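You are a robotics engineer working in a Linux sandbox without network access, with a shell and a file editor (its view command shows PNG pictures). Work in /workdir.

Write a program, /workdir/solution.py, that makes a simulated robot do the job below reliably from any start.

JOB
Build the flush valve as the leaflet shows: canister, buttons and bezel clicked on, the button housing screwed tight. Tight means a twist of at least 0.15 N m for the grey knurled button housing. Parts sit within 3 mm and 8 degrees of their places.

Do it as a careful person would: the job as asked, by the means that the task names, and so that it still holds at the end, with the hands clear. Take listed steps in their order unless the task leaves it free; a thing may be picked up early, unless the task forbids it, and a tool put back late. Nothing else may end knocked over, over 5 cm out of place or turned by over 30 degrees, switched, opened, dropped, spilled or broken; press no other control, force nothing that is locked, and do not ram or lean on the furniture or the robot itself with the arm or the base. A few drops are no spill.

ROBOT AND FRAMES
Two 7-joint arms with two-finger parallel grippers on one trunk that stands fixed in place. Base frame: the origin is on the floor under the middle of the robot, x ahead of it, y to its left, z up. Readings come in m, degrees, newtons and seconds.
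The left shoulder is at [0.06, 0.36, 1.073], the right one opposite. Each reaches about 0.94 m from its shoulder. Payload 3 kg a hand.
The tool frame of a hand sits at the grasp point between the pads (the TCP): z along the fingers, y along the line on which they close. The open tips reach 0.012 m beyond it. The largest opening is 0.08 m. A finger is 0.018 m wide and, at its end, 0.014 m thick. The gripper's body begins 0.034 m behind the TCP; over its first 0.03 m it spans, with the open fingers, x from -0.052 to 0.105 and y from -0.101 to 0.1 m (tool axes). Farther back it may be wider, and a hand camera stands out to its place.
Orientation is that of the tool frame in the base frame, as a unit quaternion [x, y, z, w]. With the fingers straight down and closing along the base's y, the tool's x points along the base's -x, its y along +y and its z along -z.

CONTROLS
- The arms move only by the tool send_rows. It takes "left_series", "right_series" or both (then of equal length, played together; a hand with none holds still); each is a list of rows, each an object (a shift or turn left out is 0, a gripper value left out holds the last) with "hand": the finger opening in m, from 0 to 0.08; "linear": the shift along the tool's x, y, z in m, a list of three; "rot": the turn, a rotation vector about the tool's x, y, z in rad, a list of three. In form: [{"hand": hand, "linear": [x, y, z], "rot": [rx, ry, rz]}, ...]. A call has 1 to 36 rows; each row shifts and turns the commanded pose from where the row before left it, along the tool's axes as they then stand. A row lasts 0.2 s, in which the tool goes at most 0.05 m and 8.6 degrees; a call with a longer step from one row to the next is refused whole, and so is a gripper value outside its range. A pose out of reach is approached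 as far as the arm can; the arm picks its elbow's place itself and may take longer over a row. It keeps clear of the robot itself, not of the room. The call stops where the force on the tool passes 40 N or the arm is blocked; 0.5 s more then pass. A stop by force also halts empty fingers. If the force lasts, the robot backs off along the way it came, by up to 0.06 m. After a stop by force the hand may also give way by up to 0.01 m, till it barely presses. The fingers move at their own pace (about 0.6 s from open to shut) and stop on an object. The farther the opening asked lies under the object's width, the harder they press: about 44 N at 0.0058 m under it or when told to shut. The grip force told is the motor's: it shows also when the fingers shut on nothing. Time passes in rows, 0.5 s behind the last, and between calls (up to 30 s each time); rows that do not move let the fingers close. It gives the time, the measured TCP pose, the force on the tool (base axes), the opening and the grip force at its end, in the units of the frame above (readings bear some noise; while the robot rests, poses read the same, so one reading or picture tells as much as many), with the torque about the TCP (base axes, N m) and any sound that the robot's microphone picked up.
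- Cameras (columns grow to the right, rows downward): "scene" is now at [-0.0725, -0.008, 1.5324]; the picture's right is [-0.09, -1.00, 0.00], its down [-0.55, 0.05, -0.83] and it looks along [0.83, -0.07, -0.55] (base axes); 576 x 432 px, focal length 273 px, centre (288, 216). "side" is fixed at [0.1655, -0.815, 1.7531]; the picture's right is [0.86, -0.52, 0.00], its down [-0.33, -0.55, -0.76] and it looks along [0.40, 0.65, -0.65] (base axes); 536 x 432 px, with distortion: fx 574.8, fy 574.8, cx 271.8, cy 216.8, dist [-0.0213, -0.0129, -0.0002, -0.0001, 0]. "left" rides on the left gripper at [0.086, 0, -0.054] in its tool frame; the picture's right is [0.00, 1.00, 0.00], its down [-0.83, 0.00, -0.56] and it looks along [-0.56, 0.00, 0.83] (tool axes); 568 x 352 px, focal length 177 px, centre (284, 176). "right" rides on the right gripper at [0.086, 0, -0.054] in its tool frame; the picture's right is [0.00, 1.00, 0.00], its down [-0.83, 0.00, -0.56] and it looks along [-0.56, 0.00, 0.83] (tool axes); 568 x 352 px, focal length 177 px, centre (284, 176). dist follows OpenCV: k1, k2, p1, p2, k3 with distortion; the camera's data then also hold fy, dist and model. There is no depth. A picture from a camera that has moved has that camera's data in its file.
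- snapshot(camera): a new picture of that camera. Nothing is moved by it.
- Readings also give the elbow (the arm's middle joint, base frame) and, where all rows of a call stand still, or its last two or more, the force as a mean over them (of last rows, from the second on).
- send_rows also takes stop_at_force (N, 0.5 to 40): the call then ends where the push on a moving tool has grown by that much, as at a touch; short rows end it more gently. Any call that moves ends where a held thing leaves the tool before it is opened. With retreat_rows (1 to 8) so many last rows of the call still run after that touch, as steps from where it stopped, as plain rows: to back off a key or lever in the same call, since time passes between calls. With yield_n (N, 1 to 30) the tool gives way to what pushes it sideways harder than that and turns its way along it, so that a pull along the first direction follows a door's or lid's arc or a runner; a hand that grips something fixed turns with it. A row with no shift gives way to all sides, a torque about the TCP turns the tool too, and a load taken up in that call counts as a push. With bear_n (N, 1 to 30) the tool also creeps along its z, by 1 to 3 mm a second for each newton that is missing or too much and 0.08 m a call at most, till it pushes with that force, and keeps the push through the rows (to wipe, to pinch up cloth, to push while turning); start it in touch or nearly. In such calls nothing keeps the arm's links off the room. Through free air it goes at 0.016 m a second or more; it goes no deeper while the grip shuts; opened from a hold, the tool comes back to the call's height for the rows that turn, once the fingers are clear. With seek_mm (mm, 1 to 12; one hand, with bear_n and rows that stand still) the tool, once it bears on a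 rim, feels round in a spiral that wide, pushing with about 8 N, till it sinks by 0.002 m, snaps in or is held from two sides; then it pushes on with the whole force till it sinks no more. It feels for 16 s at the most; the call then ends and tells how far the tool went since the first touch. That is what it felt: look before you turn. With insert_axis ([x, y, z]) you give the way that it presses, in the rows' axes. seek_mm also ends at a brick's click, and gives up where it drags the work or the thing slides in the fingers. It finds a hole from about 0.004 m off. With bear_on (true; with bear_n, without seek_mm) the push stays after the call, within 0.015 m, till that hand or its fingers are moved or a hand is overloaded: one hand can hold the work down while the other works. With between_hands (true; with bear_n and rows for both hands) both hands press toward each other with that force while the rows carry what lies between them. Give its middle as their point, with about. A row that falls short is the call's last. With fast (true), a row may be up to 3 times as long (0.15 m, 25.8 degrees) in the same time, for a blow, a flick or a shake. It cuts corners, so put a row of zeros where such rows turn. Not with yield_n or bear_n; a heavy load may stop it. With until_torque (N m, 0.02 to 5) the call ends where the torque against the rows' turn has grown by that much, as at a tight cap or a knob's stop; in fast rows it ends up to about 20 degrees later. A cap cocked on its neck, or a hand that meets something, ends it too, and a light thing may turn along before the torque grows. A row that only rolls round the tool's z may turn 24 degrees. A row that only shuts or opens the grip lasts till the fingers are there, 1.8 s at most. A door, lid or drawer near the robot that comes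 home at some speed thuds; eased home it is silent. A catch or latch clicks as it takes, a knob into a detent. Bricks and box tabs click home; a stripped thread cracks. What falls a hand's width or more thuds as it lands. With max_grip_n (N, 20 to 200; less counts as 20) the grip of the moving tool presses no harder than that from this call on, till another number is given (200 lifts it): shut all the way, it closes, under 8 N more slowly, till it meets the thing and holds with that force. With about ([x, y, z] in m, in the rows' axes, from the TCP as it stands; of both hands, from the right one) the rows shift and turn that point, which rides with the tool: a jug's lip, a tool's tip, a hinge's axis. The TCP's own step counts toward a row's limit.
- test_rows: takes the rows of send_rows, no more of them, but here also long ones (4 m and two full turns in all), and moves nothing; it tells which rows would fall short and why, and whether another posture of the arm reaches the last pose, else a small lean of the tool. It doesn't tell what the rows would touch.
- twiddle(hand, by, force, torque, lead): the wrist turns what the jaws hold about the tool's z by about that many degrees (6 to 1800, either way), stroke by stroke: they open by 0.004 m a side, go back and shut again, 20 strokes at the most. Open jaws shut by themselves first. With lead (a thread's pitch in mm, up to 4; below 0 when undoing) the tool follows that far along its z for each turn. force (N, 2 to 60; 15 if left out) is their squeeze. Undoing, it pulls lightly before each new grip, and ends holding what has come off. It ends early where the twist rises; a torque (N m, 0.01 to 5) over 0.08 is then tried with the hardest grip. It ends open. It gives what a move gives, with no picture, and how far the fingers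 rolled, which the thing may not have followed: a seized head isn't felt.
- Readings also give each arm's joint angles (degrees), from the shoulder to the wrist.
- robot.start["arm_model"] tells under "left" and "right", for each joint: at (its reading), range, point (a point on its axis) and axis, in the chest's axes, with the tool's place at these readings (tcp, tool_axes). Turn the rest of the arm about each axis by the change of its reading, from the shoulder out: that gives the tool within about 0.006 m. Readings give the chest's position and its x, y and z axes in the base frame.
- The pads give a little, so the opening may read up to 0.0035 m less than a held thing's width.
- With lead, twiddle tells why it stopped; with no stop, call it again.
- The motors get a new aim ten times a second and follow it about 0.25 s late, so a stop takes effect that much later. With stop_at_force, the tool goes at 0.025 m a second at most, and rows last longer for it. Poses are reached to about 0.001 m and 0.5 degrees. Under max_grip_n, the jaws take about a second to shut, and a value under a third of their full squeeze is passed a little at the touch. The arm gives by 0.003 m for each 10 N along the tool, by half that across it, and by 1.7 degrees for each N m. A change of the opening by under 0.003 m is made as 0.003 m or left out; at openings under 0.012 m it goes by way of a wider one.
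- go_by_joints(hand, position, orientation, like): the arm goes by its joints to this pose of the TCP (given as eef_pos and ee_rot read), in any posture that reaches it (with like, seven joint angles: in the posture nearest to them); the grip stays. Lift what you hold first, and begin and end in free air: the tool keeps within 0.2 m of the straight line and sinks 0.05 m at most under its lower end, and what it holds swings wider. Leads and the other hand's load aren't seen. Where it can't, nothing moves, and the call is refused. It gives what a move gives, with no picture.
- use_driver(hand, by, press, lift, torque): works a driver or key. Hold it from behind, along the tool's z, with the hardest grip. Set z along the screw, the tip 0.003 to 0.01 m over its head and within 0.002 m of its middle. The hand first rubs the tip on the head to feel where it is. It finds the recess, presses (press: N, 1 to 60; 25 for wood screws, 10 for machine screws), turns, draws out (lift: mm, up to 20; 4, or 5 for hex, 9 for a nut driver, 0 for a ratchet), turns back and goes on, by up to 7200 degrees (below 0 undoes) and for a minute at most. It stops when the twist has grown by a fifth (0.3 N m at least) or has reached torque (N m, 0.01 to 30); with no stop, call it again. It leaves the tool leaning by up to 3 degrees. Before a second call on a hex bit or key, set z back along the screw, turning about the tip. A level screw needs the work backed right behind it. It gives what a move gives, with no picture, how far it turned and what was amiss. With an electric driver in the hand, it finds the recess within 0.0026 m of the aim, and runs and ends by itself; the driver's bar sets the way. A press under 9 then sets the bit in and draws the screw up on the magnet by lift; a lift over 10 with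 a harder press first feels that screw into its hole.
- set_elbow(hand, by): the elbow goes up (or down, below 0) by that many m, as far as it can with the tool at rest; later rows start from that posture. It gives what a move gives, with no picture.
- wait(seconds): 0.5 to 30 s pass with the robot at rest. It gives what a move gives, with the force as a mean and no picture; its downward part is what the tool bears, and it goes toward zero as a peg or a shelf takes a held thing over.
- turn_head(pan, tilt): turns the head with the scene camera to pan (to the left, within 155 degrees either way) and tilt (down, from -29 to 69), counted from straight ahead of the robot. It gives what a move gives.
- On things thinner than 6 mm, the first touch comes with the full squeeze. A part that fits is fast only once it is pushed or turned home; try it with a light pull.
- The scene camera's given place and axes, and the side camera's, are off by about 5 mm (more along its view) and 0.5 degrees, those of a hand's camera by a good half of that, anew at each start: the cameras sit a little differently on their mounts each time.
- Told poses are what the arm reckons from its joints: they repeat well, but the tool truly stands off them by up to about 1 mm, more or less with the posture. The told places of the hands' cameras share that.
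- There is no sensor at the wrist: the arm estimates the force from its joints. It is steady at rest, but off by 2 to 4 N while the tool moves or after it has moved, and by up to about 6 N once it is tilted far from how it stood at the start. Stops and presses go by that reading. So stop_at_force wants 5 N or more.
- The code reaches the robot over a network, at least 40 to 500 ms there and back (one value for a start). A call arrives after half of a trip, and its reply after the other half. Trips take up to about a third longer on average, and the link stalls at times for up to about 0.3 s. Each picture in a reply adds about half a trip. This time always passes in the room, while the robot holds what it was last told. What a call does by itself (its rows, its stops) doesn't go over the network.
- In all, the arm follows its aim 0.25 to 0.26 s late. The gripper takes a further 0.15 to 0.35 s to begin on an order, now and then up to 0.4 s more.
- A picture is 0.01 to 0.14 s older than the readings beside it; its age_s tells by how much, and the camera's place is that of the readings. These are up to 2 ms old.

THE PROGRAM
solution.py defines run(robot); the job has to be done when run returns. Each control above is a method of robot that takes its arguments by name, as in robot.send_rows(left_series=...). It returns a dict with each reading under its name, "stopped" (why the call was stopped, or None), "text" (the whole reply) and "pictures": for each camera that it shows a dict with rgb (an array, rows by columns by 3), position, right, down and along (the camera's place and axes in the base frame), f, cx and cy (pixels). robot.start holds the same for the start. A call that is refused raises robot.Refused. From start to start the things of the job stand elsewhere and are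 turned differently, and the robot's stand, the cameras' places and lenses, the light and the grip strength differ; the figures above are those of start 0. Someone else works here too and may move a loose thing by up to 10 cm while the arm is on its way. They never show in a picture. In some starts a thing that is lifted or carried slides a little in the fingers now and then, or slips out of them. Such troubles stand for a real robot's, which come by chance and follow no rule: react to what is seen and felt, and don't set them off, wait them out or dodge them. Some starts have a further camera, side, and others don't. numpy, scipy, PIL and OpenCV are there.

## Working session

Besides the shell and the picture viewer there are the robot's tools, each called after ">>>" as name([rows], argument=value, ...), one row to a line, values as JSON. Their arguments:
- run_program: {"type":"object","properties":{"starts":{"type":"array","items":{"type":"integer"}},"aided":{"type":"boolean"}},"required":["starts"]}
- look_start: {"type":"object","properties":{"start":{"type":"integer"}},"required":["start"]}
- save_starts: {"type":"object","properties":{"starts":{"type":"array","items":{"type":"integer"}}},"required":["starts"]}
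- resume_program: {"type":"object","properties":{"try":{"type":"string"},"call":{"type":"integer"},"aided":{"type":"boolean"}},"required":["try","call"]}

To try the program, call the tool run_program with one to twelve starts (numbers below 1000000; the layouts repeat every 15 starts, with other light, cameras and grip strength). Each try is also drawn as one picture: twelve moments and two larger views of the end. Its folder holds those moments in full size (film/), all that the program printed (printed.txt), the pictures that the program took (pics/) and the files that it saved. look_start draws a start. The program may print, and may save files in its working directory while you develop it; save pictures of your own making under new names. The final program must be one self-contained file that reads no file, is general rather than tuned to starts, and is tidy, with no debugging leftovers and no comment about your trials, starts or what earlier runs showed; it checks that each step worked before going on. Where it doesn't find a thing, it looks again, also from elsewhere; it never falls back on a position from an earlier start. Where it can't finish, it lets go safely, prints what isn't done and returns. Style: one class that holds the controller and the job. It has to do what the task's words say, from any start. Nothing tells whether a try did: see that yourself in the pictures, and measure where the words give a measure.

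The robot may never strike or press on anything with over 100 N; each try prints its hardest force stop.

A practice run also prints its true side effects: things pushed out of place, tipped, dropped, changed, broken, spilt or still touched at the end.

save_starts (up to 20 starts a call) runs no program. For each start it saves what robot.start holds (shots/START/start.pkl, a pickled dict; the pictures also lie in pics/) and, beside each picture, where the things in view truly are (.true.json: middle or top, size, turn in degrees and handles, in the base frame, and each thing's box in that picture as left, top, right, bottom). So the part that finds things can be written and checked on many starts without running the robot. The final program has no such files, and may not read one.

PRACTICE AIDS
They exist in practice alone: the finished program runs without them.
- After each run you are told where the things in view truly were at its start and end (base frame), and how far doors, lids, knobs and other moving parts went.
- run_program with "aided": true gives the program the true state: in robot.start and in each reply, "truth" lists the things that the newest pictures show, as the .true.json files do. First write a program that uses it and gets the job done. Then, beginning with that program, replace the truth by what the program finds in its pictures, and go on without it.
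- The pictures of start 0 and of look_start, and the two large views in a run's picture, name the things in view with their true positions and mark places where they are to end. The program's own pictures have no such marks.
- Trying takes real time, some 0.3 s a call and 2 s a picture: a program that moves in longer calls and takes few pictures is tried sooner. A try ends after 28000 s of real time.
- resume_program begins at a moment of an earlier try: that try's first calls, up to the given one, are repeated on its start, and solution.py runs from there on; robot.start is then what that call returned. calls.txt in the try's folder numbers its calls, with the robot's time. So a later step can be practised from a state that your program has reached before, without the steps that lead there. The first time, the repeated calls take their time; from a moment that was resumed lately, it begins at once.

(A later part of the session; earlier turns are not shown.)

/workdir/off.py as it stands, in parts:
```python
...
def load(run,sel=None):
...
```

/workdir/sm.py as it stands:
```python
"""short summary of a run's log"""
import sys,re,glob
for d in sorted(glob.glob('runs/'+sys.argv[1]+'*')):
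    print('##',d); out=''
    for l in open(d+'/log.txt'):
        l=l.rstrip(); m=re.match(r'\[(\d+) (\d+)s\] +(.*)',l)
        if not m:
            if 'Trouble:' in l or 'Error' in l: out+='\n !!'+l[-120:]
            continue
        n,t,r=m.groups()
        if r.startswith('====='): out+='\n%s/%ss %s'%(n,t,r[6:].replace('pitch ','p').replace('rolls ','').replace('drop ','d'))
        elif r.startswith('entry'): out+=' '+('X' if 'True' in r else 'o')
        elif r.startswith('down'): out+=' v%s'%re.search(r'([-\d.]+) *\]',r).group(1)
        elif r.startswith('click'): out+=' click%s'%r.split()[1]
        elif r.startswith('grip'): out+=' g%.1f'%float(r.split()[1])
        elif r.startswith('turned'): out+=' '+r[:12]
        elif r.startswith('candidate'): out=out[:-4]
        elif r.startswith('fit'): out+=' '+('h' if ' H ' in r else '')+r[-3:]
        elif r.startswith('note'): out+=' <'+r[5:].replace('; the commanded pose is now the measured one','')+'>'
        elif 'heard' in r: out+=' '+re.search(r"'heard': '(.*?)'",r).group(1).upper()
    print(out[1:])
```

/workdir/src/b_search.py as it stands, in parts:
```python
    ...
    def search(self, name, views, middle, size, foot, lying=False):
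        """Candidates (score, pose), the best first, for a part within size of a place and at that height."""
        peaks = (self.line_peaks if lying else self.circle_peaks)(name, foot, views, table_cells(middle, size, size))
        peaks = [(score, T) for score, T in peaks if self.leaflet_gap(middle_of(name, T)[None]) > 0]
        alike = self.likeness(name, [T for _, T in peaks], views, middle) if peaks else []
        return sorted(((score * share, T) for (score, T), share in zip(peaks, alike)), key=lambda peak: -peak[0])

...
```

>>> run_program(starts=[141,142,143,144,145,146,147,148], aided=true)

```text
start 141: the program ran to its end; ended at 1274 s after 683 calls; force stops 0; side effects: none; picture: runs/022_start141/film.png
truly, at the start (base frame, m): valve seat middle [0.777, 0.001, 0.782], turned -110.0 degrees; red seal washer middle [0.848, -0.248, 0.761], turned -111.0 degrees; black piston tube middle [0.861, 0.143, 0.792], turned -81.0 degrees; yellow float middle [0.703, 0.192, 0.756], turned -88.0 degrees; steel weight ring middle [0.578, 0.107, 0.745], turned -74.0 degrees; white overflow pipe middle [0.798, -0.379, 0.81], turned -111.0 degrees; orange pipe brace middle [0.788, 0.297, 0.745], turned -90.0 degrees; blue push rod middle [0.828, -0.3, 0.763], turned -111.0 degrees; green push rod middle [0.814, -0.337, 0.763], turned -111.0 degrees; blue valve canister middle [0.872, 0.253, 0.796], turned -99.0 degrees; grey knurled button housing middle [0.636, 0.256, 0.76], turned -90.0 degrees; large flush button middle [0.734, -0.11, 0.749], turned -93.0 degrees; small flush button middle [0.718, -0.217, 0.749], turned -91.0 degrees; chrome button bezel middle [0.6, -0.133, 0.756], turned -107.0 degrees; valve parts board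 middle [0.823, -0.314, 0.755], turned -111.0 degrees; leaflet middle [1.054, -0.115, 0.873], turned -92.0 degrees
truly, at the end (base frame, m): valve seat middle [0.742, 0.007, 0.782], turned -113.0 degrees; red seal washer middle [0.748, 0.021, 0.779], turned -94.0 degrees; black piston tube middle [0.748, 0.021, 0.834], turned -106.0 degrees; yellow float middle [0.747, 0.02, 0.802], turned -111.0 degrees; steel weight ring middle [0.748, 0.021, 0.823], turned -134.0 degrees; white overflow pipe middle [0.723, -0.032, 0.825], turned -48.0 degrees; orange pipe brace middle [0.734, -0.005, 0.866], turned -120.0 degrees; blue push rod middle [0.751, 0.029, 0.91], turned -85.0 degrees; blue valve canister middle [0.748, 0.02, 0.832], turned -129.0 degrees; grey knurled button housing middle [0.748, 0.02, 0.891], turned -103.0 degrees; large flush button middle [0.751, 0.029, 0.925], turned -127.0 degrees; small flush button middle [0.746, 0.007, 0.925], turned -44.0 degrees; chrome button bezel middle [0.748, 0.02, 0.912], turned -103.0 degrees; valve parts board middle [0.823, -0.314, 0.755], turned -111.0 degrees
tube: the tube slipped out of the fingers
ring: the ring slipped out of the fingers
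green rod: the green rod slipped out of the fingers
green rod: the green rod does not go on
bezel: the bezel is not where it was
done 1273.8 4

start 142: the program ran to its end; ended at 941 s after 488 calls; force stops 0; side effects: none; picture: runs/022_start142/film.png
truly, at the start (base frame, m): valve seat middle [0.785, -0.039, 0.782], turned -95.0 degrees; red seal washer middle [0.833, -0.24, 0.761], turned -115.0 degrees; black piston tube middle [0.871, 0.073, 0.792], turned -84.0 degrees; yellow float middle [0.66, 0.067, 0.756], turned -69.0 degrees; steel weight ring middle [0.577, 0.099, 0.745], turned -63.0 degrees; white overflow pipe middle [0.774, -0.367, 0.81], turned -115.0 degrees; orange pipe brace middle [0.767, 0.316, 0.745], turned -82.0 degrees; blue push rod middle [0.81, -0.29, 0.763], turned -115.0 degrees; green push rod middle [0.793, -0.326, 0.763], turned -115.0 degrees; blue valve canister middle [0.917, 0.17, 0.796], turned -79.0 degrees; grey knurled button housing middle [0.596, 0.233, 0.76], turned -90.0 degrees; large flush button middle [0.638, -0.074, 0.749], turned -76.0 degrees; small flush button middle [0.783, -0.169, 0.749], turned -83.0 degrees; chrome button bezel middle [0.644, -0.154, 0.756], turned -50.0 degrees
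truly, at the end (base frame, m): valve seat middle [0.752, -0.023, 0.782], turned -98.0 degrees; black piston tube middle [0.754, -0.008, 0.834], turned -108.0 degrees; yellow float middle [0.754, -0.009, 0.802], turned -72.0 degrees; white overflow pipe middle [0.742, -0.065, 0.825], turned -38.0 degrees; orange pipe brace middle [0.745, -0.037, 0.866], turned -107.0 degrees; blue push rod middle [0.754, 0.0, 0.91], turned -78.0 degrees; blue valve canister middle [0.753, -0.009, 0.832], turned -103.0 degrees; grey knurled button housing middle [0.753, -0.009, 0.891], turned -91.0 degrees; large flush button middle [0.754, 0.0, 0.925], turned -138.0 degrees; small flush button middle [0.753, -0.022, 0.925], turned -94.0 degrees; chrome button bezel middle [0.753, -0.009, 0.912], turned -91.0 degrees; valve parts board middle [0.804, -0.303, 0.755], turned -115.0 degrees
done 941.4 4

start 143: the program ran to its end; ended at 1141 s after 682 calls; force stops 0; side effects: none; picture: runs/022_start143/film.png
truly, at the start (base frame, m): valve seat middle [0.786, 0.011, 0.782], turned -90.0 degrees; red seal washer middle [0.833, -0.121, 0.761], turned -82.0 degrees; black piston tube middle [0.826, 0.123, 0.792], turned -75.0 degrees; yellow float middle [0.732, 0.141, 0.756], turned -80.0 degrees; steel weight ring middle [0.636, 0.081, 0.745], turned -59.0 degrees; white overflow pipe middle [0.852, -0.26, 0.81], turned -82.0 degrees; orange pipe brace middle [0.701, 0.323, 0.745], turned -94.0 degrees; blue push rod middle [0.841, -0.176, 0.763], turned -82.0 degrees; green push rod middle [0.846, -0.215, 0.763], turned -82.0 degrees; blue valve canister middle [0.843, 0.285, 0.796], turned -61.0 degrees; grey knurled button housing middle [0.595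, 0.261, 0.76], turned -60.0 degrees; large flush button middle [0.733, -0.141, 0.749], turned -56.0 degrees; small flush button middle [0.69, -0.274, 0.749], turned -84.0 degrees; chrome button bezel middle [0.626, -0.174, 0.756], turned -118.0 degrees
truly, at the end (base frame, m): valve seat middle [0.732, -0.02, 0.782], turned -94.0 degrees; red seal washer middle [0.733, -0.005, 0.779], turned -116.0 degrees; black piston tube middle [0.733, -0.005, 0.834], turned -89.0 degrees; yellow float middle [0.732, -0.005, 0.802], turned -64.0 degrees; steel weight ring middle [0.732, -0.005, 0.823], turned -65.0 degrees; white overflow pipe middle [0.725, -0.062, 0.825], turned -4.0 degrees; orange pipe brace middle [0.726, -0.033, 0.866], turned 77.0 degrees; blue push rod middle [0.732, 0.005, 0.91], turned -50.0 degrees; blue valve canister middle [0.733, -0.005, 0.832], turned -94.0 degrees; grey knurled button housing middle [0.733, -0.005, 0.891], turned -86.0 degrees; large flush button middle [0.733, 0.005, 0.926], turned -95.0 degrees; small flush button middle [0.732, -0.018, 0.926], turned -3.0 degrees; chrome button bezel middle [0.733, -0.005, 0.912], turned -98.0 degrees
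done 1140.9 4

start 144: the program ran to its end; ended at 878 s after 427 calls; force stops 0; side effects: none; picture: runs/022_start144/film.png
truly, at the start (base frame, m): valve seat middle [0.757, -0.013, 0.782], turned -127.0 degrees; red seal washer middle [0.84, -0.189, 0.761], turned -57.0 degrees; black piston tube middle [0.84, 0.133, 0.792], turned -67.0 degrees; yellow float middle [0.75, 0.149, 0.756], turned -76.0 degrees; steel weight ring middle [0.654, 0.12, 0.745], turned -124.0 degrees; white overflow pipe middle [0.915, -0.307, 0.81], turned -57.0 degrees; orange pipe brace middle [0.688, 0.266, 0.745], turned -55.0 degrees; blue push rod middle [0.869, -0.235, 0.763], turned -57.0 degrees; green push rod middle [0.891, -0.269, 0.763], turned -57.0 degrees; blue valve canister middle [0.813, 0.276, 0.796], turned -104.0 degrees; grey knurled button housing middle [0.571, 0.259, 0.76], turned -79.0 degrees; large flush button middle [0.627, -0.104, 0.749], turned -65.0 degrees; small flush button middle [0.724, -0.154, 0.749], turned -85.0 degrees; chrome button bezel middle [0.633, -0.206, 0.756], turned -111.0 degrees; valve parts board middle [0.877, -0.248, 0.755], turned -57.0 degrees
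truly, at the end (base frame, m): valve seat middle [0.717, -0.012, 0.782], turned -128.0 degrees; red seal washer middle [0.725, 0.0, 0.779], turned -35.0 degrees; black piston tube middle [0.726, 0.0, 0.834], turned -75.0 degrees; yellow float middle [0.726, 0.0, 0.802], turned -124.0 degrees; steel weight ring middle [0.726, -0.001, 0.823], turned -138.0 degrees; white overflow pipe middle [0.688, -0.044, 0.825], turned -9.0 degrees; orange pipe brace middle [0.705, -0.021, 0.866], turned 43.0 degrees; blue push rod middle [0.869, -0.235, 0.763], turned -57.0 degrees; green push rod middle [0.72, -0.012, 0.91], turned -37.0 degrees; blue valve canister middle [0.726, 0.0, 0.832], turned -145.0 degrees; grey knurled button housing middle [0.726, 0.0, 0.891], turned -119.0 degrees; large flush button middle [0.627, -0.104, 0.749], turned -65.0 degrees; small flush button middle [0.724, -0.154, 0.749], turned -85.0 degrees; chrome button bezel middle [0.633, -0.206, 0.756], turned -111.0 degrees
canister: the canister did not click
green rod: the green rod has not ended in its place
:3, 3] = p
    ~^^^^^^^
ValueError: could not broadcast input array from shape (2,) into shape (3,)

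start 145: the program ran to its end; ended at 1002 s after 497 calls; force stops 0; side effects: none; picture: runs/022_start145/film.png
truly, at the start (base frame, m): valve seat middle [0.785, 0.014, 0.782], turned -58.0 degrees; red seal washer middle [0.789, -0.131, 0.761], turned -74.0 degrees; black piston tube middle [0.819, 0.166, 0.792], turned -77.0 degrees; yellow float middle [0.73, 0.159, 0.756], turned -91.0 degrees; steel weight ring middle [0.668, 0.068, 0.745], turned -126.0 degrees; white overflow pipe middle [0.826, -0.265, 0.81], turned -74.0 degrees; orange pipe brace middle [0.728, 0.339, 0.745], turned -107.0 degrees; blue push rod middle [0.803, -0.184, 0.763], turned -74.0 degrees; green push rod middle [0.814, -0.222, 0.763], turned -74.0 degrees; blue valve canister middle [0.818, 0.287, 0.796], turned -74.0 degrees; grey knurled button housing middle [0.637, 0.238, 0.76], turned -73.0 degrees; large flush button middle [0.719, -0.151, 0.749], turned -97.0 degrees; small flush button middle [0.619, -0.188, 0.749], turned -114.0 degrees; chrome button bezel middle [0.701, -0.307, 0.756], turned -90.0 degrees; valve parts board middle [0.807, -0.198, 0.755], turned -74.0 degrees; leaflet middle [1.051, 0.015, 0.873], turned -100.0 degrees
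truly, at the end (base frame, m): valve seat middle [0.754, -0.009, 0.782], turned -62.0 degrees; red seal washer middle [0.747, 0.004, 0.779], turned -114.0 degrees; black piston tube middle [0.747, 0.004, 0.834], turned -59.0 degrees; yellow float middle [0.747, 0.004, 0.802], turned -123.0 degrees; steel weight ring middle [0.748, 0.003, 0.823], turned -127.0 degrees; white overflow pipe middle [0.771, -0.049, 0.825], turned -122.0 degrees; orange pipe brace middle [0.756, -0.023, 0.866], turned -70.0 degrees; blue push rod middle [0.744, 0.013, 0.91], turned -15.0 degrees; green push rod middle [0.751, -0.009, 0.91], turned -59.0 degrees; blue valve canister middle [0.747, 0.004, 0.832], turned -122.0 degrees; grey knurled button housing middle [0.747, 0.004, 0.891], turned -71.0 degrees; large flush button middle [0.744, 0.013, 0.925], turned -36.0 degrees; small flush button middle [0.751, -0.009, 0.925], turned -141.0 degrees; chrome button bezel middle [0.747, 0.004, 0.912], turned -71.0 degrees; valve parts board middle [0.807, -0.198, 0.755], turned -74.0 degrees
small button: the small button is not where it was
done 1001.9 4

start 146: the program ran to its end; ended at 989 s after 530 calls; force stops 0; side effects: none; picture: runs/022_start146/film.png
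truly, at the start (base frame, m): valve seat middle [0.753, -0.025, 0.782], turned -85.0 degrees; red seal washer middle [0.809, -0.182, 0.761], turned -87.0 degrees; black piston tube middle [0.86, 0.153, 0.792], turned -86.0 degrees; yellow float middle [0.634, 0.073, 0.756], turned -128.0 degrees; steel weight ring middle [0.579, 0.195, 0.745], turned -58.0 degrees; white overflow pipe middle [0.817, -0.322, 0.81], turned -87.0 degrees; orange pipe brace middle [0.719, 0.29, 0.745], turned -108.0 degrees; blue push rod middle [0.812, -0.237, 0.763], turned -87.0 degrees; green push rod middle [0.815, -0.277, 0.763], turned -87.0 degrees; blue valve canister middle [0.816, 0.279, 0.796], turned -120.0 degrees; grey knurled button housing middle [0.62, 0.326, 0.76], turned -82.0 degrees; large flush button middle [0.688, -0.188, 0.749], turned -78.0 degrees; small flush button middle [0.618, -0.1, 0.749], turned -109.0 degrees; chrome button bezel middle [0.618, -0.258, 0.756], turned -94.0 degrees
truly, at the end (base frame, m): valve seat middle [0.721, -0.019, 0.782], turned -89.0 degrees; red seal washer middle [0.721, -0.004, 0.779], turned -81.0 degrees; black piston tube middle [0.721, -0.004, 0.834], turned -91.0 degrees; yellow float middle [0.721, -0.004, 0.802], turned -132.0 degrees; steel weight ring middle [0.721, -0.004, 0.823], turned -36.0 degrees; white overflow pipe middle [0.719, -0.062, 0.825], turned -2.0 degrees; orange pipe brace middle [0.717, -0.033, 0.866], turned 84.0 degrees; blue push rod middle [0.719, 0.006, 0.91], turned -34.0 degrees; green push rod middle [0.724, -0.017, 0.91], turned -67.0 degrees; blue valve canister middle [0.721, -0.004, 0.832], turned -155.0 degrees; grey knurled button housing middle [0.721, -0.004, 0.891],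 turned -78.0 degrees; large flush button middle [0.719, 0.006, 0.925], turned 164.0 degrees; small flush button middle [0.724, -0.017, 0.925], turned -37.0 degrees; chrome button bezel middle [0.721, -0.004, 0.912], turned -78.0 degrees; valve parts board middle [0.813, -0.252, 0.755], turned -87.0 degrees
small button: no arm can take the small button where it is
small button: no arm can take the small button where it is
small button: no arm can take the small button where it is
small button: no arm can take the small button where it is
small button: no arm can take the small button where it is
small button: the small button is not where it was
done 988.9 4

start 147: the program ran to its end; ended at 1172 s after 505 calls; force stops 6, the hardest at 58 N; side effects: flushv head is still touched; flushv bezel is still touched; flushv full key is still touched; picture: runs/022_start147/film.png
truly, at the start (base frame, m): valve seat middle [0.702, 0.007, 0.782], turned -123.0 degrees; red seal washer middle [0.813, -0.242, 0.761], turned -71.0 degrees; black piston tube middle [0.835, 0.076, 0.792], turned -89.0 degrees; yellow float middle [0.722, 0.171, 0.756], turned -104.0 degrees; steel weight ring middle [0.623, 0.134, 0.745], turned -68.0 degrees; white overflow pipe middle [0.857, -0.374, 0.81], turned -71.0 degrees; orange pipe brace middle [0.797, 0.3, 0.745], turned -97.0 degrees; blue push rod middle [0.83, -0.294, 0.763], turned -71.0 degrees; green push rod middle [0.843, -0.332, 0.763], turned -71.0 degrees; blue valve canister middle [0.931, 0.239, 0.796], turned -93.0 degrees; grey knurled button housing middle [0.586, 0.283, 0.76], turned -105.0 degrees; large flush button middle [0.837, -0.116, 0.749], turned -105.0 degrees; small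 flush button middle [0.657, -0.216, 0.749], turned -99.0 degrees; chrome button bezel middle [0.588, -0.24, 0.756], turned -127.0 degrees
truly, at the end (base frame, m): valve seat middle [0.695, -0.061, 0.807], turned 167.0 degrees; black piston tube middle [0.678, -0.075, 0.856], turned -157.0 degrees; yellow float middle [0.695, -0.068, 0.83], turned 170.0 degrees; white overflow pipe middle [0.633, -0.064, 0.817], turned 114.0 degrees; orange pipe brace middle [0.617, -0.1, 0.88], turned -160.0 degrees; blue valve canister middle [0.657, -0.083, 0.873], turned -152.0 degrees; grey knurled button housing middle [0.623, -0.098, 0.918], turned -138.0 degrees; large flush button middle [0.607, -0.102, 0.949], turned -114.0 degrees; small flush button middle [0.594, -0.114, 0.935], turned -95.0 degrees; chrome button bezel middle [0.611, -0.103, 0.934], turned -137.0 degrees; valve parts board middle [0.835, -0.308, 0.755], turned -71.0 degrees; leaflet middle [1.031, -0.102, 0.873], turned -85.0 degrees
pipe: the pipe slipped out of the fingers
housing: the housing slipped out of the fingers
small button: no arm can take the small button where it is
bezel: the bezel is not where it was
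bezel: the bezel did not click
bezel: the right arm stopped: stopped in row 20 (right hand): the force on the tool passed its limit at 41 N (the readings are from after the stop); the commanded pose is now the measured one
bezel: the right arm stopped: stopped in row 3 (right hand): the force on the tool passed its limit at 48 N (the readings are from after the stop); the commanded pose is now the measured one
bezel: the right arm stopped: stopped in row 3 (right hand): the force on the tool passed its limit at 42 N (the readings are from after the stop); the commanded pose is now the measured one
bezel: the right arm stopped: stopped in row 3 (right hand): the force on the tool passed its limit at 50 N (the readings are from after the stop); the commanded pose is now the measured one
bezel: the right arm stopped: stopped in row 3 (right hand): the force on the tool passed its limit at 45 N (the readings are from after the stop); the commanded pose is now the measured one
bezel: the right arm stopped: stopped in row 2 (right hand): the force on the tool passed its limit at 58 N (the readings are from after the stop); the commanded pose is now the measured one
in persist
    raise Trouble(f'giving up on the {name}')
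<run_path>.Trouble: giving up on the bezel

start 148: the program ran to its end; ended at 829 s after 455 calls; force stops 0; side effects: none; picture: runs/022_start148/film.png
truly, at the start (base frame, m): valve seat middle [0.722, 0.007, 0.782], turned -61.0 degrees; red seal washer middle [0.783, -0.207, 0.761], turned -62.0 degrees; black piston tube middle [0.807, 0.218, 0.792], turned -91.0 degrees; yellow float middle [0.74, 0.163, 0.756], turned -81.0 degrees; steel weight ring middle [0.594, 0.104, 0.745], turned -124.0 degrees; white overflow pipe middle [0.848, -0.331, 0.81], turned -62.0 degrees; orange pipe brace middle [0.71, 0.298, 0.745], turned -94.0 degrees; blue push rod middle [0.808, -0.256, 0.763], turned -62.0 degrees; green push rod middle [0.827, -0.292, 0.763], turned -62.0 degrees; blue valve canister middle [0.815, 0.297, 0.796], turned -106.0 degrees; grey knurled button housing middle [0.64, 0.238, 0.76], turned -94.0 degrees; large flush button middle [0.692, -0.134, 0.749], turned -72.0 degrees; small flush button middle [0.781, -0.131, 0.749], turned -83.0 degrees; chrome button bezel middle [0.635, -0.267, 0.756], turned -117.0 degrees; valve parts board middle [0.815, -0.269, 0.755], turned -62.0 degrees
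truly, at the end (base frame, m): valve seat middle [0.722, 0.009, 0.782], turned -63.0 degrees; red seal washer middle [0.716, 0.022, 0.779], turned -6.0 degrees; black piston tube middle [0.716, 0.022, 0.834], turned 152.0 degrees; yellow float middle [0.716, 0.022, 0.802], turned -32.0 degrees; steel weight ring middle [0.716, 0.022, 0.823], turned -99.0 degrees; white overflow pipe middle [0.739, -0.031, 0.825], turned 57.0 degrees; orange pipe brace middle [0.725, -0.006, 0.866], turned -72.0 degrees; blue push rod middle [0.711, 0.03, 0.91], turned -82.0 degrees; green push rod middle [0.724, 0.011, 0.91], turned -41.0 degrees; blue valve canister middle [0.717, 0.022, 0.832], turned -142.0 degrees; grey knurled button housing middle [0.717, 0.022, 0.891], turned -57.0 degrees; large flush button middle [0.711, 0.03, 0.925], turned -148.0 degrees; small flush button middle [0.724, 0.011, 0.925], turned 150.0 degrees; chrome button bezel middle [0.717, 0.022, 0.912], turned -54.0 degrees; valve parts board middle [0.815, -0.269, 0.755], turned -62.0 degrees
brace: the brace is not where it was
done 828.6 4
```

```bash
cd /workdir; python sm.py 022_start14[1347] | cut -c1-420 | sed 's/<moved [a-z ]* \[ *-\?[012]\. *-\?[012]\. *-[0-9]*\.\] yaw -\?[0-9]*>//g'; grep -h -B1 -A12 Traceback runs/022_start144/log.txt | grep -v "^    \^\|~~" | tail -3;  tail -12 runs/022_start144/log.txt | cut -c1-150
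```

```text
## runs/022_start141
44/91s seat left [-35.   5.   0.] .82 g15.4
62/148s washer right p15 15 0 1 d9 .90 g45.8 .71 h.90 o v9.21  .85 .30
87/192s tube left p25 25 20 2 d0 .89 g22.6 <the tube slipped out of the fingers> .83 .92 .18 .19 .23 .26 .22 .22 .21 .24 .35 .28 .25 <found tube [862.4 141.9 740. ] yaw 2.1 tilt 0.0>
109/230s tube left p25 25 20 -0 d0 .91 g21.8 .85 .85 h.85 o v-0.61 .85
133/271s float left p0 0 10 3 d43 .78 g44.3 .83 .79 h.71 o v42.14  .87 .66 .41 .32 .40 .43 .24
159/318s ring left p0 0 0 2 d22 .71 g37.0 <moved bezel [-62. -53.   0.] yaw 10> THUD <the ring slipped out of the fingers> <moved ring [ -4. -15.  -8.] yaw -22> .30 .27 .21 .33 .28 .29 .22 .25 .20 .33 .35 .33 .35 .32 .31 .29 .20 .28 .00 .41 .41 .38 .38 .37 .29 .28 .26 .26 .30 .00 .28 .26 .21 .36 .32 .30 .31 .44 .40 .22 .00 .37 .00 .42 .38 .22 .33 .00 .39 .34 .36 .20 .28 .46 .41 .36 .28 .00 .39 .31 .34 .21 .29 .31 .30
188/390s ring right p5 5 -100 0 d21 .80 g36.8 .80 .72 h.70 o v22.18  .75 .42 .23 .20
213/433s canister left p20 20 0 -0 d0 .85 g32.6 .82 .68 h.89 o v2.08 SNAP click28.0
240/483s pipe right p0 0 0 -44 d0 .90 g28.6 .84 .87 h.89 o v-0.92 .70
268/530s brace left p0 0 -85 -81 d0 .97 .39 g44.2 .71 .87 h.87 o v0.23 .77
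292/572s housing left p0 0 20 46 d0 .94 g47.5 .74 .86 h.89 o v0.69 POP SNAP .71 .96 g47.4 .74 .93 g47.4 turned 743.1
359/700s green rod right p5 5 0 0 d2 .87 g8.8 <the green rod slipped out of the fingers> .84 .51 .42 .00 .78 .41 .41 .58 .63 .51 .47 .47 .47 .38 .30 .55 .67 .52 .55 .57 .56 .28 .75 .38 .65 .74 .72 .36 .40 .32 .59 .53 .63 .39 .45 .43 .46 .62 .57 .55 .59 .31 .24 .55 .51 .34 .58 .24 .41 .52 .51 .65 .44 .39 .52 .52 .53 .55 .53 .80 .82 .82 .81 .75 .87 .83 .41 .67 .70 .65 .48 .47 .52 .62 .55 .40 .81 .71 .61 .38 .34 .51 .40
380/737s green rod right p14 5 -0 4 d2 .80 g9.0 .49 .82 h.67 X X X X X X X X X X X .55 .83 h.70 X X X X X X X X X X X .56 .87 h.74 X X X X X o v16.73 X X X X X <the green rod does not go on> <moved green rod [-3. -3.  1.] yaw 0>
529/1009s green rod right p5 5 10 2 d2 .31 .92 g8.6 .56 .87 h.85 o v1.92 .41 .84
559/1051s blue rod right p10 10 0 -2 d2 .82 .80 g11.8 .56 .78 h.69 X X o v2.29 .97
588/1096s small button right p5 5 0 -30 d0 .94 g15.8 .58 .76 h.89 o SNAP v0.59
613/1138s large button right p10 10 -70 -27 d0 .83 g22.7 .56 .68 h.87 o v1.3 SNAP, POP click14.0 SNAP click21.0
638/1179s bezel left p5 5 0 -13 d0 .09 <the bezel is not where it was> .85 .30 .25 .41 .35 .29 .33 .27 .24 <found bezel [ 537.1 -187.2  740. ] yaw -97.9 tilt 0.0>
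655/1217s bezel left p5 5 10 -18 d0 .95 .90 g54.6 .65 .82 h.94 o v1.14 SNAP click18.0
## runs/022_start143
44/87s seat right [-30. -25.   0.] .75 g15.4
60/138s washer right p25 25 -40 0 d10 .88 g44.8 .73 h.89 o v9.32  .87 .30
84/172s seat left [-35.   0.   0.] .83 .86 g15.4
100/198s tube left p10 10 0 1 d0 .83 g22.4 .88 .90 h.79 o v-0.17 .74
127/234s float left p0 0 -30 0 d43 .71 g43.0 .82 .76 h.72 o v43.7  .87 .68 .44 .42 .37 .46 .31
153/278s ring left p0 0 0 3 d22 .67 g35.7 .81 .67 h.66 o v21.29  .75 .78 .37 .29 .71 .64 .49 .35
185/326s canister left p5 5 0 3 d0 .89 g32.5 .80 .80 h.77 o v1.65 SNAP click28.0
213/373s pipe right p10 10 0 -63 d0 .87 g29.0 .84 .84 h.86 o v-0.31 .82
238/411s brace left p0 0 89 -59 d0 .93 .34 g44.1 .78 .86 h.80 o v0.13  .59
264/452s housing left p0 0 -30 -11 d0 .92 g47.3 .69 .78 h.93 o v0.53 .75 .95 g47.3 .78 .94 g47.3 .74 .90 g47.3 turned 748.0
352/604s green rod right p15 15 0 -4 d3 .85 g8.8 .42 .39 h.97 o v2.93 .67
379/644s blue rod right p15 15 0 -15 d3 .87 g11.5 .40 .35 .39 .44 .42 .36 .00 .00 .00 .00 .00 .00 .00 .00 .46 .44 h.73 X X X X X X X X X X X .50 .42 h.78 X X X X X X X X X X X .57 .47 h.78 X X X X X X X o v2.56 .54
521/879s small button right p0 0 20 -39 d0 .85 .87 g15.4 .58 .53 h.87 o v7.66 SNAP o v0.06
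552/929s large button right p0 0 -80 -28 d0 .77 g22.4 .61 .59 h.96 X X X X X o v8.56 o SNAP v0.46
597/1000s bezel right p0 0 0 -7 d0 .94 g52.8 .69 .68 h.77 o v9.68 X X X X o v8.88 X X X X X .70 .66 h.84 o v9.09 X X X o SNAP v5.49 <moved bezel [ 5. -5. -5.] yaw 0> <moved bezel [ 6. -3.  0.] yaw 0>
## runs/022_start144
44/98s seat left [-40.   0.   0.] .74 g15.2
59/152s washer right p15 15 10 3 d9 .87 g45.8 .64 h.55 h.54 h.27 h.24 h.22 h.12 h.33 h.20 h.12 h.22 h.25 h.21 h.15 h.25 h.16 h.27 X X X o v10.14  .78 .31
92/214s tube left p15 15 0 5 d0 .70 g22.5 .77 .78 h.69 o v-0.2 .72
120/264s float left p0 0 40 4 d43 .72 g43.9 .71 .68 h.68 o v42.1  .74 .43 .36 .31 .30 .32 .15
147/316s ring left p0 0 0 -1 d22 .52 g35.6 .70 .43 h.68 o v21.34  .77 .45 .21 .16
170/359s canister left p5 5 0 5 d0 .69 g32.4 .70 .65 h.77 o v0.57 click28.0 click31.5 click35.0 <the canister did not click>
201/428s canister right p5 5 0 2 d0 .60 g32.2 .73 .69 h.75 o v1.79 SNAP click28.0
229/487s pipe right p35 35 0 -20 d0 .79 .80 g29.3 .59 .65 h.89 o v-1.34 .61
256/535s brace left p0 0 -46 85 d0 .95 g44.2 .59 .39 h.74 o v0.97 .66
282/582s housing left p0 0 40 43 d0 .75 g47.3 .62 .67 h.85 o v0.89 .54 .77 g47.5 .62 .81 g47.3 turned 742.8
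355/726s green rod right p30 30 0 1 d4 .68 g8.8 .38 .26 .27 .40 .25 .26 .00 .00 .21 .20 .21 .12 .18 .17 .45 .49 h.00 X X X X o v3.49 .22 .36 <the green rod has not ended in its place> .64 .36 .26 .22 .29 .29 .27 .48 .44 .51 .52 .24 .25 .59 .32 .22 .00 .28 .37 .38 .52 .44 .70 .68 .27 .45 .49 .38 .32 .25 .28 .33 .38 .39 .38 .00 .00 .42 .42 .40 .47 .68 .65 .00 .37 .48 .41 .20 .30 .00 .35 .40 .25 .50 .45 .46 .00 .76 .56 
 !!ValueError: could not broadcast input array from shape (2,) into shape (3,)
## runs/022_start147
44/111s washer right p0 0 20 4 d12 .82 g45.6 .80 h.80 o v11.83  .80 .37
66/184s tube left p20 20 0 4 d0 .85 g21.6 .85 .87 h.76 o v-0.17 .79
93/239s float left p0 0 0 -2 d43 .78 g44.4 .87 .84 h.63 o v41.94  .88 .66 .47 .34 .36 .41 .20
115/288s ring left p0 0 0 3 d22 .72 g36.6 .82 .76 h.67 o v21.54  .74 .53 .40 .35
141/344s canister left p45 45 0 -4 d0 .79 g32.4 .93 .92 h.91 o v2.07 SNAP click28.0
168/405s pipe right p10 10 0 -27 d0 .84 g28.6 <the pipe slipped out of the fingers> <moved pipe [ 24.   5. -42.] yaw 57> .91 .10 .25 .10 .23 .24 .77 .97 .29 .27 .32 .33 .21 .19 .21 <found pipe [718.2 -17.9 769.4] yaw -61.3 tilt 97.2>
190/456s pipe right p36 62 78 -51 d0 .99 g28.3 .80 .73 h.89 o v-0.04 .89
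220/532s brace left p0 0 87 87 d0 .97 .37 g43.9 .75 .77 h.90 o v0.91  .56
246/587s housing left p0 0 10 41 d0 .92 g47.4 THUD <the housing slipped out of the fingers> .96 .27 .20 .32 .31 .38 .33 .23 .15 .24 .19 .22 <found housing [636.5 158.3 740. ] yaw -123.8 tilt 0.0>
268/633s housing left p0 0 10 49 d0 .92 g47.1 .72 .88 h.88 o v0.85 .73 .93 g47.3 .70 .89 g47.3 turned 745.7
340/796s green rod right p10 10 0 -3 d2 .90 g9.0 .46 .85 h.72 o v2.83 .53
364/844s blue rod right p5 5 0 -5 d2 .94 g11.8 .48 .83 h.82 o v1.72 .89 <no arm can take the small button where it is> .34 .38 .28 .33 .36 .48 .61 .33 .33 .33 .19 .30 .23 .19 .27 .63 .64 .60 .37 .36 .17 .24 .41 .34 .35 .35 .35 .46 .31 .29 .28 .26 .41 .41 .29 .40 .31 .46 .33 .30 .51 .39 .33 .25 .34 .28 .28 .39 .33 .28 .26 .37 .49 .45 .40 .17 .32 .32 .35 .34 .40 .32 .47 .38 .33 .38 .33 .34 .29 .31 .20 .30 .34 .42 .44 .
405/947s small button right p5 5 -10 -14 d0 <moved bezel [ 37. -76.   0.] yaw 2> .87 g15.6 .45 .80 h.88 o SNAP v-0.23
430/1008s large button right p20 20 -10 -8 d0 .89 g22.8 .48 .79 h.61 h.72 h.80 h.72 h.43 h.53 h.52 h.42 h.42 h.35 h.38 h.37 h.35 h.45 h.33 h.24 o v0.43 SNAP click14.0
457/1063s bezel right p0 0 0 10 d0 .04 <the bezel is not where it was> .95 .34 .33 .30 .21 .21 .16 .22 <found bezel [ 624.8 -316.   740. ] yaw -125.4 tilt 0.0>
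472/1095s bezel right p0 0 -30 -11 d0 .97 g53.6 .52 .86 h.90 o v0.7 SNAP, POP click18.0 click25.0 click32.0 <the bezel did not click> <the right arm stopped: stopped in row 20 (right hand): the force on the tool passed its limit at 41 N (the readings are from after the stop)> <the right arm stopped: stopped in row 3 (right hand): the force on the tool passed its limit at 48 N (the readings are from after the stop)> <
 !!<run_path>.Trouble: giving up on the bezel
    near = self.locate(name, self.survey_views(hand, 0.04), HALF[hand], 0.29).place
  File "solution.py", line 863, in locate
    leads = [self.weigh(name, views, T) for T in poses] + [Lead(0.0, middle, {name: pose(middle)})]
    ~~~~~~~~~~~~~~~^^^^^^^^^^^^^^^^^^^^^^^
  File "solution.py", line 907, in find_again
    near = self.locate(name, self.survey_views(hand, 0.04), HALF[hand], 0.29).place
           ~~~~~~~~~~~^^^^^^^^^^^^^^^^^^^^^^^^^^^^^^^^^^^^^^^^^^^^^^^^^^^^^^^
  File "solution.py", line 863, in locate
    leads = [self.weigh(name, views, T) for T in poses] + [Lead(0.0, middle, {name: pose(middle)})]
                                                                                    ~~~~^^^^^^^^
  File "solution.py", line 99, in pose
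    T[:3, 3] = p
    ~^^^^^^^
ValueError: could not broadcast input array from shape (2,) into shape (3,)
```

```bash
cd /workdir && awk '/^\[47[2-9] |^\[4[89][0-9] /' runs/022_start147/log.txt | cut -c1-200 | head -32; echo; grep -B7 -A6 "POP\|pop" runs/022_start141/log.txt | cut -c1-190 | grep -v "settle\|fit"
```

```text
[472 1095s]     fit ['bezel']  4 d [ 0.74  1.02 -0.09] r [ 0.   -0.    4.62] share 0.95
[472 1095s]     fit ['bezel']  4 d [ 0.18  0.26 -0.03] r [ 0.   -0.    0.37] share 0.34
[472 1095s]     fit ['bezel']  4 d [-0.4   0.33  0.56] r [ 5.33 -4.06 -0.84] share 0.33
[472 1095s]     fit ['bezel']  4 d [-0.26  0.4   1.12] r [ 6.26 -3.84 -0.06] share 0.30
[472 1095s]     fit ['bezel']  4 d [ 0.34  0.82 -0.64] r [ 0.29 -3.22 -0.35] share 0.21
[472 1095s]     fit ['bezel']  4 d [0.09 0.67 3.33] r [ 0.72 -2.34 -0.63] share 0.21
[472 1095s]     fit ['bezel']  2 d [-0.79  1.64  2.62] r [ 4.61 -3.42 -3.7 ] share 0.16
[472 1095s]     fit ['bezel']  2 d [0.99 3.39 1.26] r [ 3.56 -2.41 -5.36] share 0.22
[472 1095s]    leads 0 0.87 [ 624.8 -316.   740. ] yaw -125.4 tilt 0.0; 0.31 [ 610.2 -338.8  740. ] yaw 60.4 tilt 0.0; 0.28 [ 633.  -322.4  767.8] yaw 143.1 tilt 90.1;
[472 1095s] truth bezel [ 625. -316.  740.] yaw -125.0 tilt 0.0;
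[472 1095s] note found bezel [ 624.8 -316.   740. ] yaw -125.4 tilt 0.0
[472 1095s] ===== bezel right pitch 0 0 rolls -30 -11 drop 0 
[478 1109s]     fit ['bezel']  3 d [-0.61  0.09  0.68] r [-0.    0.    0.25] share 0.97
[481 1114s]    settle [ 0.53  0.06 -0.05]
[482 1117s]    settle [ 0.13 -0.04 -0.15]
[483 1119s] grip 53.6 44.2 [3.1, 0.0, 0.7]
[490 1132s]     fit ['seat', 'washer', 'tube', 'float', 'ring', 'canister', 'pipe', 'brace', 'housing', 'green rod', 'blue rod', 'small button', 'large button']  3 d [-0.06  0.12 -0.35] r [ 0.    0.  
[490 1132s]     fit ['housing', 'green rod', 'blue rod', 'small button', 'large button']  3 d [ 0.03 -0.01 -0.03] r [-0.    0.    1.26] share 0.86
[490 1132s]     fit ['bezel'] H 3 d [-0.16  0.13 -0.19] r [-0.02 -0.03 -0.25] share 0.90
[491 1136s]    settle [0.1  0.41 0.  ]
[492 1138s]    settle [-0.42 -0.47  0.51]
[493 1140s]    settle [-0.22  0.63  0.41]
[494 1142s]    settle [-0.31 -0.45 -0.1 ]
[495 1145s] entry False [-0.13  0.35 31.2 ] 0.16 [1.3, -0.5, 0.2] 53.6
[496 1149s] down  [0.1  0.11 0.7 ] 0.25 [1.5, -1.2, 8.4] 53.6
[497 1152s]   >> stopped in row 8 (right hand): the force on the tool changed by as muc {'heard': 'snap, pop'}
[497 1152s] click 18.0 [2.4, -0.6, 3.8]
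[498 1154s]   >> stopped in row 8 (right hand): the force on the tool changed by as muc 
[498 1154s] click 25.0 [2.2, 1.0, 0.8]
[499 1158s]   >> stopped in row 12 (right hand): the force on the tool changed by as mu 
[499 1158s] click 32.0 [2.3, -0.8, 4.7]
[499 1158s] note the bezel did not click

[311 601s] entry False [-0.01  0.02  4.09] 0.18 [3.3, -1.1, -0.6] 47.5
[312 603s] down  [ 0.4  -0.42  0.69] 0.04 [1.9, -0.5, 3.9] 47.5
[312 603s] == checkpoint screw
[313 607s] twist 100 [ 0.3  0.4 -0.8] roll -54 turned 100 [0.2, 2.4, 7.0] [-0.08, 0.06, 0.03]
[314 610s]   >>  {'heard': 'pop'}
[314 610s] twist 100 [ 0.   0.1 -1. ] roll -154 turned 200 [0.7, 2.7, 7.6] [-0.14, -0.07, 0.05]
[315 613s] twist 36 [-0.3 -0.5 -0.4] roll -190 turned 236 [2.7, 0.2, 6.9] [0.06, 0.11, -0.11]
[317 616s]   >>  {'heard': 'snap'}
--
[624 1154s] grip 22.700000000000003 32.1 [-0.1, -0.5, -1.2]
[633 1170s] entry False [-0.51  0.09  2.4 ] 0.28 [-0.6, -0.5, -0.6] 22.700000000000003
[634 1171s] down  [0.47 0.64 1.3 ] 0.11 [-1.8, -0.8, 5.1] 22.700000000000003
[635 1173s]   >> stopped in row 7 (right hand): the force on the tool changed by as muc {'heard': 'snap, pop'}
[635 1173s] click 14.0 [-1.7, -0.5, -0.7]
[636 1176s]   >> stopped in row 10 (right hand): the force on the tool changed by as mu {'heard': 'snap'}
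[636 1176s] click 21.0 [-1.8, -0.3, -0.3]
[638 1179s] == checkpoint large button
[638 1179s] ===== bezel left pitch 5 5 rolls 0 -13 drop 0 
```

```bash
cd /workdir && cat > /tmp/t6.py <<'EOF'
import pickle,re,sys
D=pickle.load(open('runs/'+sys.argv[1]+'/trace.pkl','rb'))
for n,c,kw,t,tr in D['trace']:
    if int(sys.argv[2])<=n<=int(sys.argv[3]) and c!='fit':
        h='left' if 'left_series' in kw else 'right'
        g=lambda k:(re.search(h+k+r': (.*)',t) or [0,''])[1]
        print(n,c,list(kw.values()),g('_eef_pos'),g('_contact_force'),g('_moment'),(re.search('heard: (.*)',t) or [0,''])[1],[ (x['name'].split()[0][:5]+x['name'].split()[-1][:3],x['centre'][2],x['yaw'],x['tilt']) for x in tr or [] if any(k in x['name'] for k in sys.argv[4:])])
EOF
python /tmp/t6.py 022_start147 484 492 button canister seat | cut -c1-330
```

```text
484 send_rows [4] [0.6243, -0.3163, 0.8047] [2.2, 0.1, 0.0] [0.11, 0.25, -0.1]  [('valvesea', 0.782, -126.0, 0), ('bluecan', 0.832, -130.0, 0), ('greyhou', 0.891, -119.0, 0), ('largebut', 0.925, -93.0, 0), ('chrombez', 0.797, -126.0, 0)]
485 send_rows [21] [0.7393, -0.0145, 0.9804] [3.1, 0.0, 0.3] [0.1, 0.33, -0.12]  [('valvesea', 0.782, -126.0, 0), ('bluecan', 0.832, -130.0, 0), ('greyhou', 0.891, -119.0, 0), ('largebut', 0.925, -93.0, 0), ('chrombez', 0.973, -119.0, 0)]
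486 snapshot ['right']     [('valvesea', 0.782, -126.0, 0), ('bluecan', 0.832, -130.0, 0), ('greyhou', 0.891, -119.0, 0), ('largebut', 0.925, -93.0, 0), ('smallbut', 0.925, -79.0, 0), ('chrombez', 0.973, -119.0, 0)]
487 send_rows [7] [0.6807, 0.0534, 0.9806] [2.5, 0.3, 0.4] [0.03, 0.4, -0.04]  [('valvesea', 0.782, -126.0, 0), ('bluecan', 0.832, -130.0, 0), ('greyhou', 0.891, -119.0, 0), ('largebut', 0.925, -93.0, 0), ('smallbut', 0.925, -79.0, 0), ('chrombez', 0.973, -119.0, 0)]
488 snapshot ['right']     [('valvesea', 0.782, -126.0, 0), ('bluecan', 0.832, -130.0, 0), ('greyhou', 0.891, -119.0, 0), ('largebut', 0.925, -93.0, 0), ('smallbut', 0.925, -79.0, 0), ('chrombez', 0.973, -119.0, 0)]
489 send_rows [5] [0.7108, 0.0194, 0.9712] [1.3, 0.1, 0.7] [0.06, 0.18, -0.15]  [('valvesea', 0.782, -126.0, 0), ('bluecan', 0.832, -130.0, 0), ('greyhou', 0.891, -119.0, 0), ('largebut', 0.925, -93.0, 0), ('smallbut', 0.925, -79.0, 0), ('chrombez', 0.963, -119.0, 0)]
490 snapshot ['right']     [('valvesea', 0.782, -126.0, 0), ('bluecan', 0.832, -130.0, 0), ('greyhou', 0.891, -119.0, 0), ('largebut', 0.925, -93.0, 0), ('smallbut', 0.925, -79.0, 0), ('chrombez', 0.963, -119.0, 0)]
491 send_rows [5] [0.7102, 0.0198, 0.961] [2.0, 0.4, 0.1] [0.01, 0.16, -0.03]  [('valvesea', 0.782, -126.0, 0), ('bluecan', 0.832, -130.0, 0), ('greyhou', 0.891, -119.0, 0), ('largebut', 0.925, -93.0, 0), ('smallbut', 0.925, -79.0, 0), ('chrombez', 0.953, -118.0, 0)]
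492 send_rows [7] [0.7099, 0.0189, 0.9615] [2.1, 0.7, 0.3] [0.04, 0.31, 0.0]  [('valvesea', 0.782, -126.0, 0), ('bluecan', 0.832, -130.0, 0), ('greyhou', 0.891, -119.0, 0), ('largebut', 0.925, -93.0, 0), ('smallbut', 0.925, -79.0, 0), ('chrombez', 0.954, -118.0, 0)]
```

```bash
cd /workdir && python /tmp/t6.py 022_start147 496 501 button canister seat| cut -c1-330; python - <<'EOF'
import pickle
D=pickle.load(open('/workdir/runs/022_start147/trace.pkl','rb'))
for n,c,kw,t,tr in D['trace']:
    if n==497 and c!='fit': print([l for l in t.split('\n') if 'left_' not in l and 'truth' not in l])
EOF
grep -h -i -B1 "pop" runs/0{16,17,19,20,22}*/log.txt | grep -v "^--" | cut -c1-130 | head -40
```

```text
496 send_rows [13, 9] [0.7102, 0.0195, 0.9207] [1.5, -1.2, 8.4] [0.05, 0.48, 0.02]  [('valvesea', 0.782, -126.0, 0), ('bluecan', 0.832, -130.0, 0), ('greyhou', 0.891, -119.0, 0), ('largebut', 0.925, -93.0, 0), ('smallbut', 0.925, -79.0, 0), ('chrombez', 0.913, -118.0, 0)]
497 send_rows [14, np.float64(18.0)] [0.7105, 0.0195, 0.9208] [2.4, -0.6, 3.8] [0.07, 0.18, -0.06] snap, pop [('valvesea', 0.782, -126.0, 0), ('bluecan', 0.833, -130.0, 0), ('greyhou', 0.892, -119.0, 0), ('largebut', 0.926, -93.0, 0), ('smallbut', 0.927, -79.0, 0), ('chrombez', 0.913, -118.0, 0)]
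498 send_rows [14, np.float64(25.0)] [0.7105, 0.0199, 0.9195] [2.2, 1.0, 0.8] [-0.05, 0.3, -0.11]  [('valvesea', 0.782, -126.0, 0), ('bluecan', 0.832, -130.0, 0), ('greyhou', 0.891, -119.0, 0), ('largebut', 0.925, -93.0, 0), ('smallbut', 0.925, -79.0, 0), ('chrombez', 0.912, -119.0, 0)]
499 send_rows [14, np.float64(32.0)] [0.7109, 0.0194, 0.9207] [2.3, -0.8, 4.7] [0.13, 0.2, -0.06]  [('valvesea', 0.782, -126.0, 0), ('bluecan', 0.833, -130.0, 0), ('greyhou', 0.892, -119.0, 0), ('largebut', 0.926, -94.0, 0), ('smallbut', 0.927, -79.0, 0), ('chrombez', 0.913, -119.0, 0)]
500 send_rows [27] [0.6006, -0.1019, 0.9343] [2.4, -1.0, 2.6] [-0.09, 0.16, -0.13]  [('valvesea', 0.808, 171.0, 38), ('bluecan', 0.875, -150.0, 41), ('greyhou', 0.919, -136.0, 41), ('largebut', 0.95, -106.0, 44), ('smallbut', 0.935, -94.0, 43), ('chrombez', 0.934, -136.0, 41)]
501 send_rows [10] [0.6039, -0.1022, 0.9319] [3.8, 0.2, 0.5] [0.07, -0.09, -0.2]  [('valvesea', 0.807, 171.0, 35), ('bluecan', 0.876, -151.0, 42), ('greyhou', 0.92, -137.0, 42), ('largebut', 0.951, -114.0, 44), ('smallbut', 0.936, -90.0, 43), ('chrombez', 0.936, -136.0, 42)]
['clock: 1151.7', 'right_eef_pos: [0.7105, 0.0195, 0.9208]', 'right_ee_rot: [-0.36, 0.933, 0.001, 0.002]', 'right_contact_force: [2.4, -0.6, 3.8]', 'right_moment: [0.07, 0.18, -0.06]', 'right_gripper_width: 0.0536', 'right_grasp_force: 43.5', 'right_joint angles: [11.3, 50.1, 28.7, 70.5, -23.9, 64.8, -1.0]', 'right_elbow: [0.336, -0.265, 1.22]', "right joints allow a turn about the tool's z of: [130.0, -220.0]", 'chest position: [-0.0002, 0.0002, 1.0731]', 'chest axes: [[1.0, 0.0, 0.0001], [0.0, 1.0, 0.0], [-0.0001, 0.0, 1.0]]', 'head pan, tilt: [0.9, 42.3]', 'heard: snap, pop', "stopped in row 8 (right hand): the force on the tool changed by as much as was asked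; the commanded pose now lies on the row's line, as far along as the tool got"]
[250 381s] twist 100 [726.5    3.72 913.8 ] roll -56 [-1.5, -0.4, 6.4] [0.06, 0.24, -0.15]
[251 385s]   >>  {'heard': 'pop'}
[269 418s] twist 100 [727.96   4.53 911.9 ] roll -0 [-3.8, 0.5, 9.0] [0.19, 0.06, -0.23]
[270 424s]   >>  {'heard': 'pop'}
[437 669s] down False [0.13 0.05 0.39] 0.29 [-1.1, 1.0, 7.1] 54.5
[438 671s]   >> stopped in row 8 (left hand): the force on the tool changed by as much {'heard': 'snap, pop'}
[242 390s] down False [-0.27  0.5   0.81] 0.22 [-2.5, 2.0, 3.5] 47.300000000000004
[243 394s]   >>  {'heard': 'pop'}
[260 429s] twist 100 [748.33  27.89 912.42] roll -0 [-0.6, 6.1, 7.0] [-0.34, 0.33, -0.02]
[261 433s]   >>  {'heard': 'pop'}
[259 408s] down False [-0.08 -0.11  0.54] 0.19 [0.4, 0.3, 5.3] 47.4
[260 412s]   >>  {'heard': 'pop'}
[279 452s] twist 100 [728.68  -0.52 910.89] roll -100 [-0.2, 2.8, 8.9] [0.23, 0.47, 0.07]
[280 456s]   >>  {'heard': 'pop'}
[309 506s] turned 754.1461742536263
[310 508s]   >>  {'heard': 'pop'}
[228 358s] down False [0.16 0.28 0.72] 0.24 [-2.4, 2.0, 7.7] 47.300000000000004
[229 361s]   >>  {'heard': 'pop'}
[245 392s] twist 100 [713.9   20.94 912.44] roll 0 [-2.2, 2.7, 9.2] [-0.24, 0.08, 0.07]
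[246 396s]   >>  {'heard': 'pop'}
[264 448s] down False [ 0.89 -0.58  0.68] 0.11 [0.8, -0.9, 4.5] 47.4
[265 453s]   >>  {'heard': 'pop'}
[270 500s] truth housing [708.  18. 876.] yaw 132.0 tilt 0.00; canister [709.  18. 776.] yaw -83.0 tilt 0.00; seat [708.65  17.82 
[271 504s]   >>  {'heard': 'pop'}
[246 440s] twist 100 [-0.3 -0.2 -0.8] roll -103 [-2.2, 4.5, 6.7] [-0.26, 0.17, -0.11]
[247 443s]   >>  {'heard': 'pop'}
[309 555s] entry False [ 0.06 -0.32  3.49] 0.32 [0.1, -0.9, 0.9] 47.300000000000004
[310 557s]   >>  {'heard': 'pop'}
[328 593s] truth housing [725.   3. 875.] yaw 41.0 tilt 0.00; canister [725.   3. 776.] yaw -102.0 tilt 0.00; seat [724.12   1.67 
[329 597s]   >>  {'heard': 'pop'}
[304 493s] twist 100 [ 0.6 -0.1 -0.4] roll -0 [-2.9, 2.2, 7.6] [-0.21, 0.0, 0.0]
[305 497s]   >>  {'heard': 'pop'}
[292 535s] truth housing [754.  -9. 875.] yaw 7.0 tilt 0.00; canister [754.  -9. 776.] yaw -96.0 tilt 0.00; seat [753.31  -9.06 74
[293 539s]   >>  {'heard': 'pop'}
[263 479s] twist 100 [ 0.3 -0.1 -1.3] roll -161 [-2.7, -0.4, 7.5] [0.05, -0.05, 0.15]
[264 481s]   >>  {'heard': 'pop', 'stops so far': '1, the hardest at 40 N'}
[281 512s] twist 100 [ 0.4 -0.4 -0.9] roll -0 [-2.9, 2.1, 8.4] [0.12, 0.07, -0.09]
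[282 517s]   >>  {'heard': 'pop', 'stops so far': '1, the hardest at 40 N'}
[313 607s] twist 100 [ 0.3  0.4 -0.8] roll -54 turned 100 [0.2, 2.4, 7.0] [-0.08, 0.06, 0.03]
[314 610s]   >>  {'heard': 'pop'}
```

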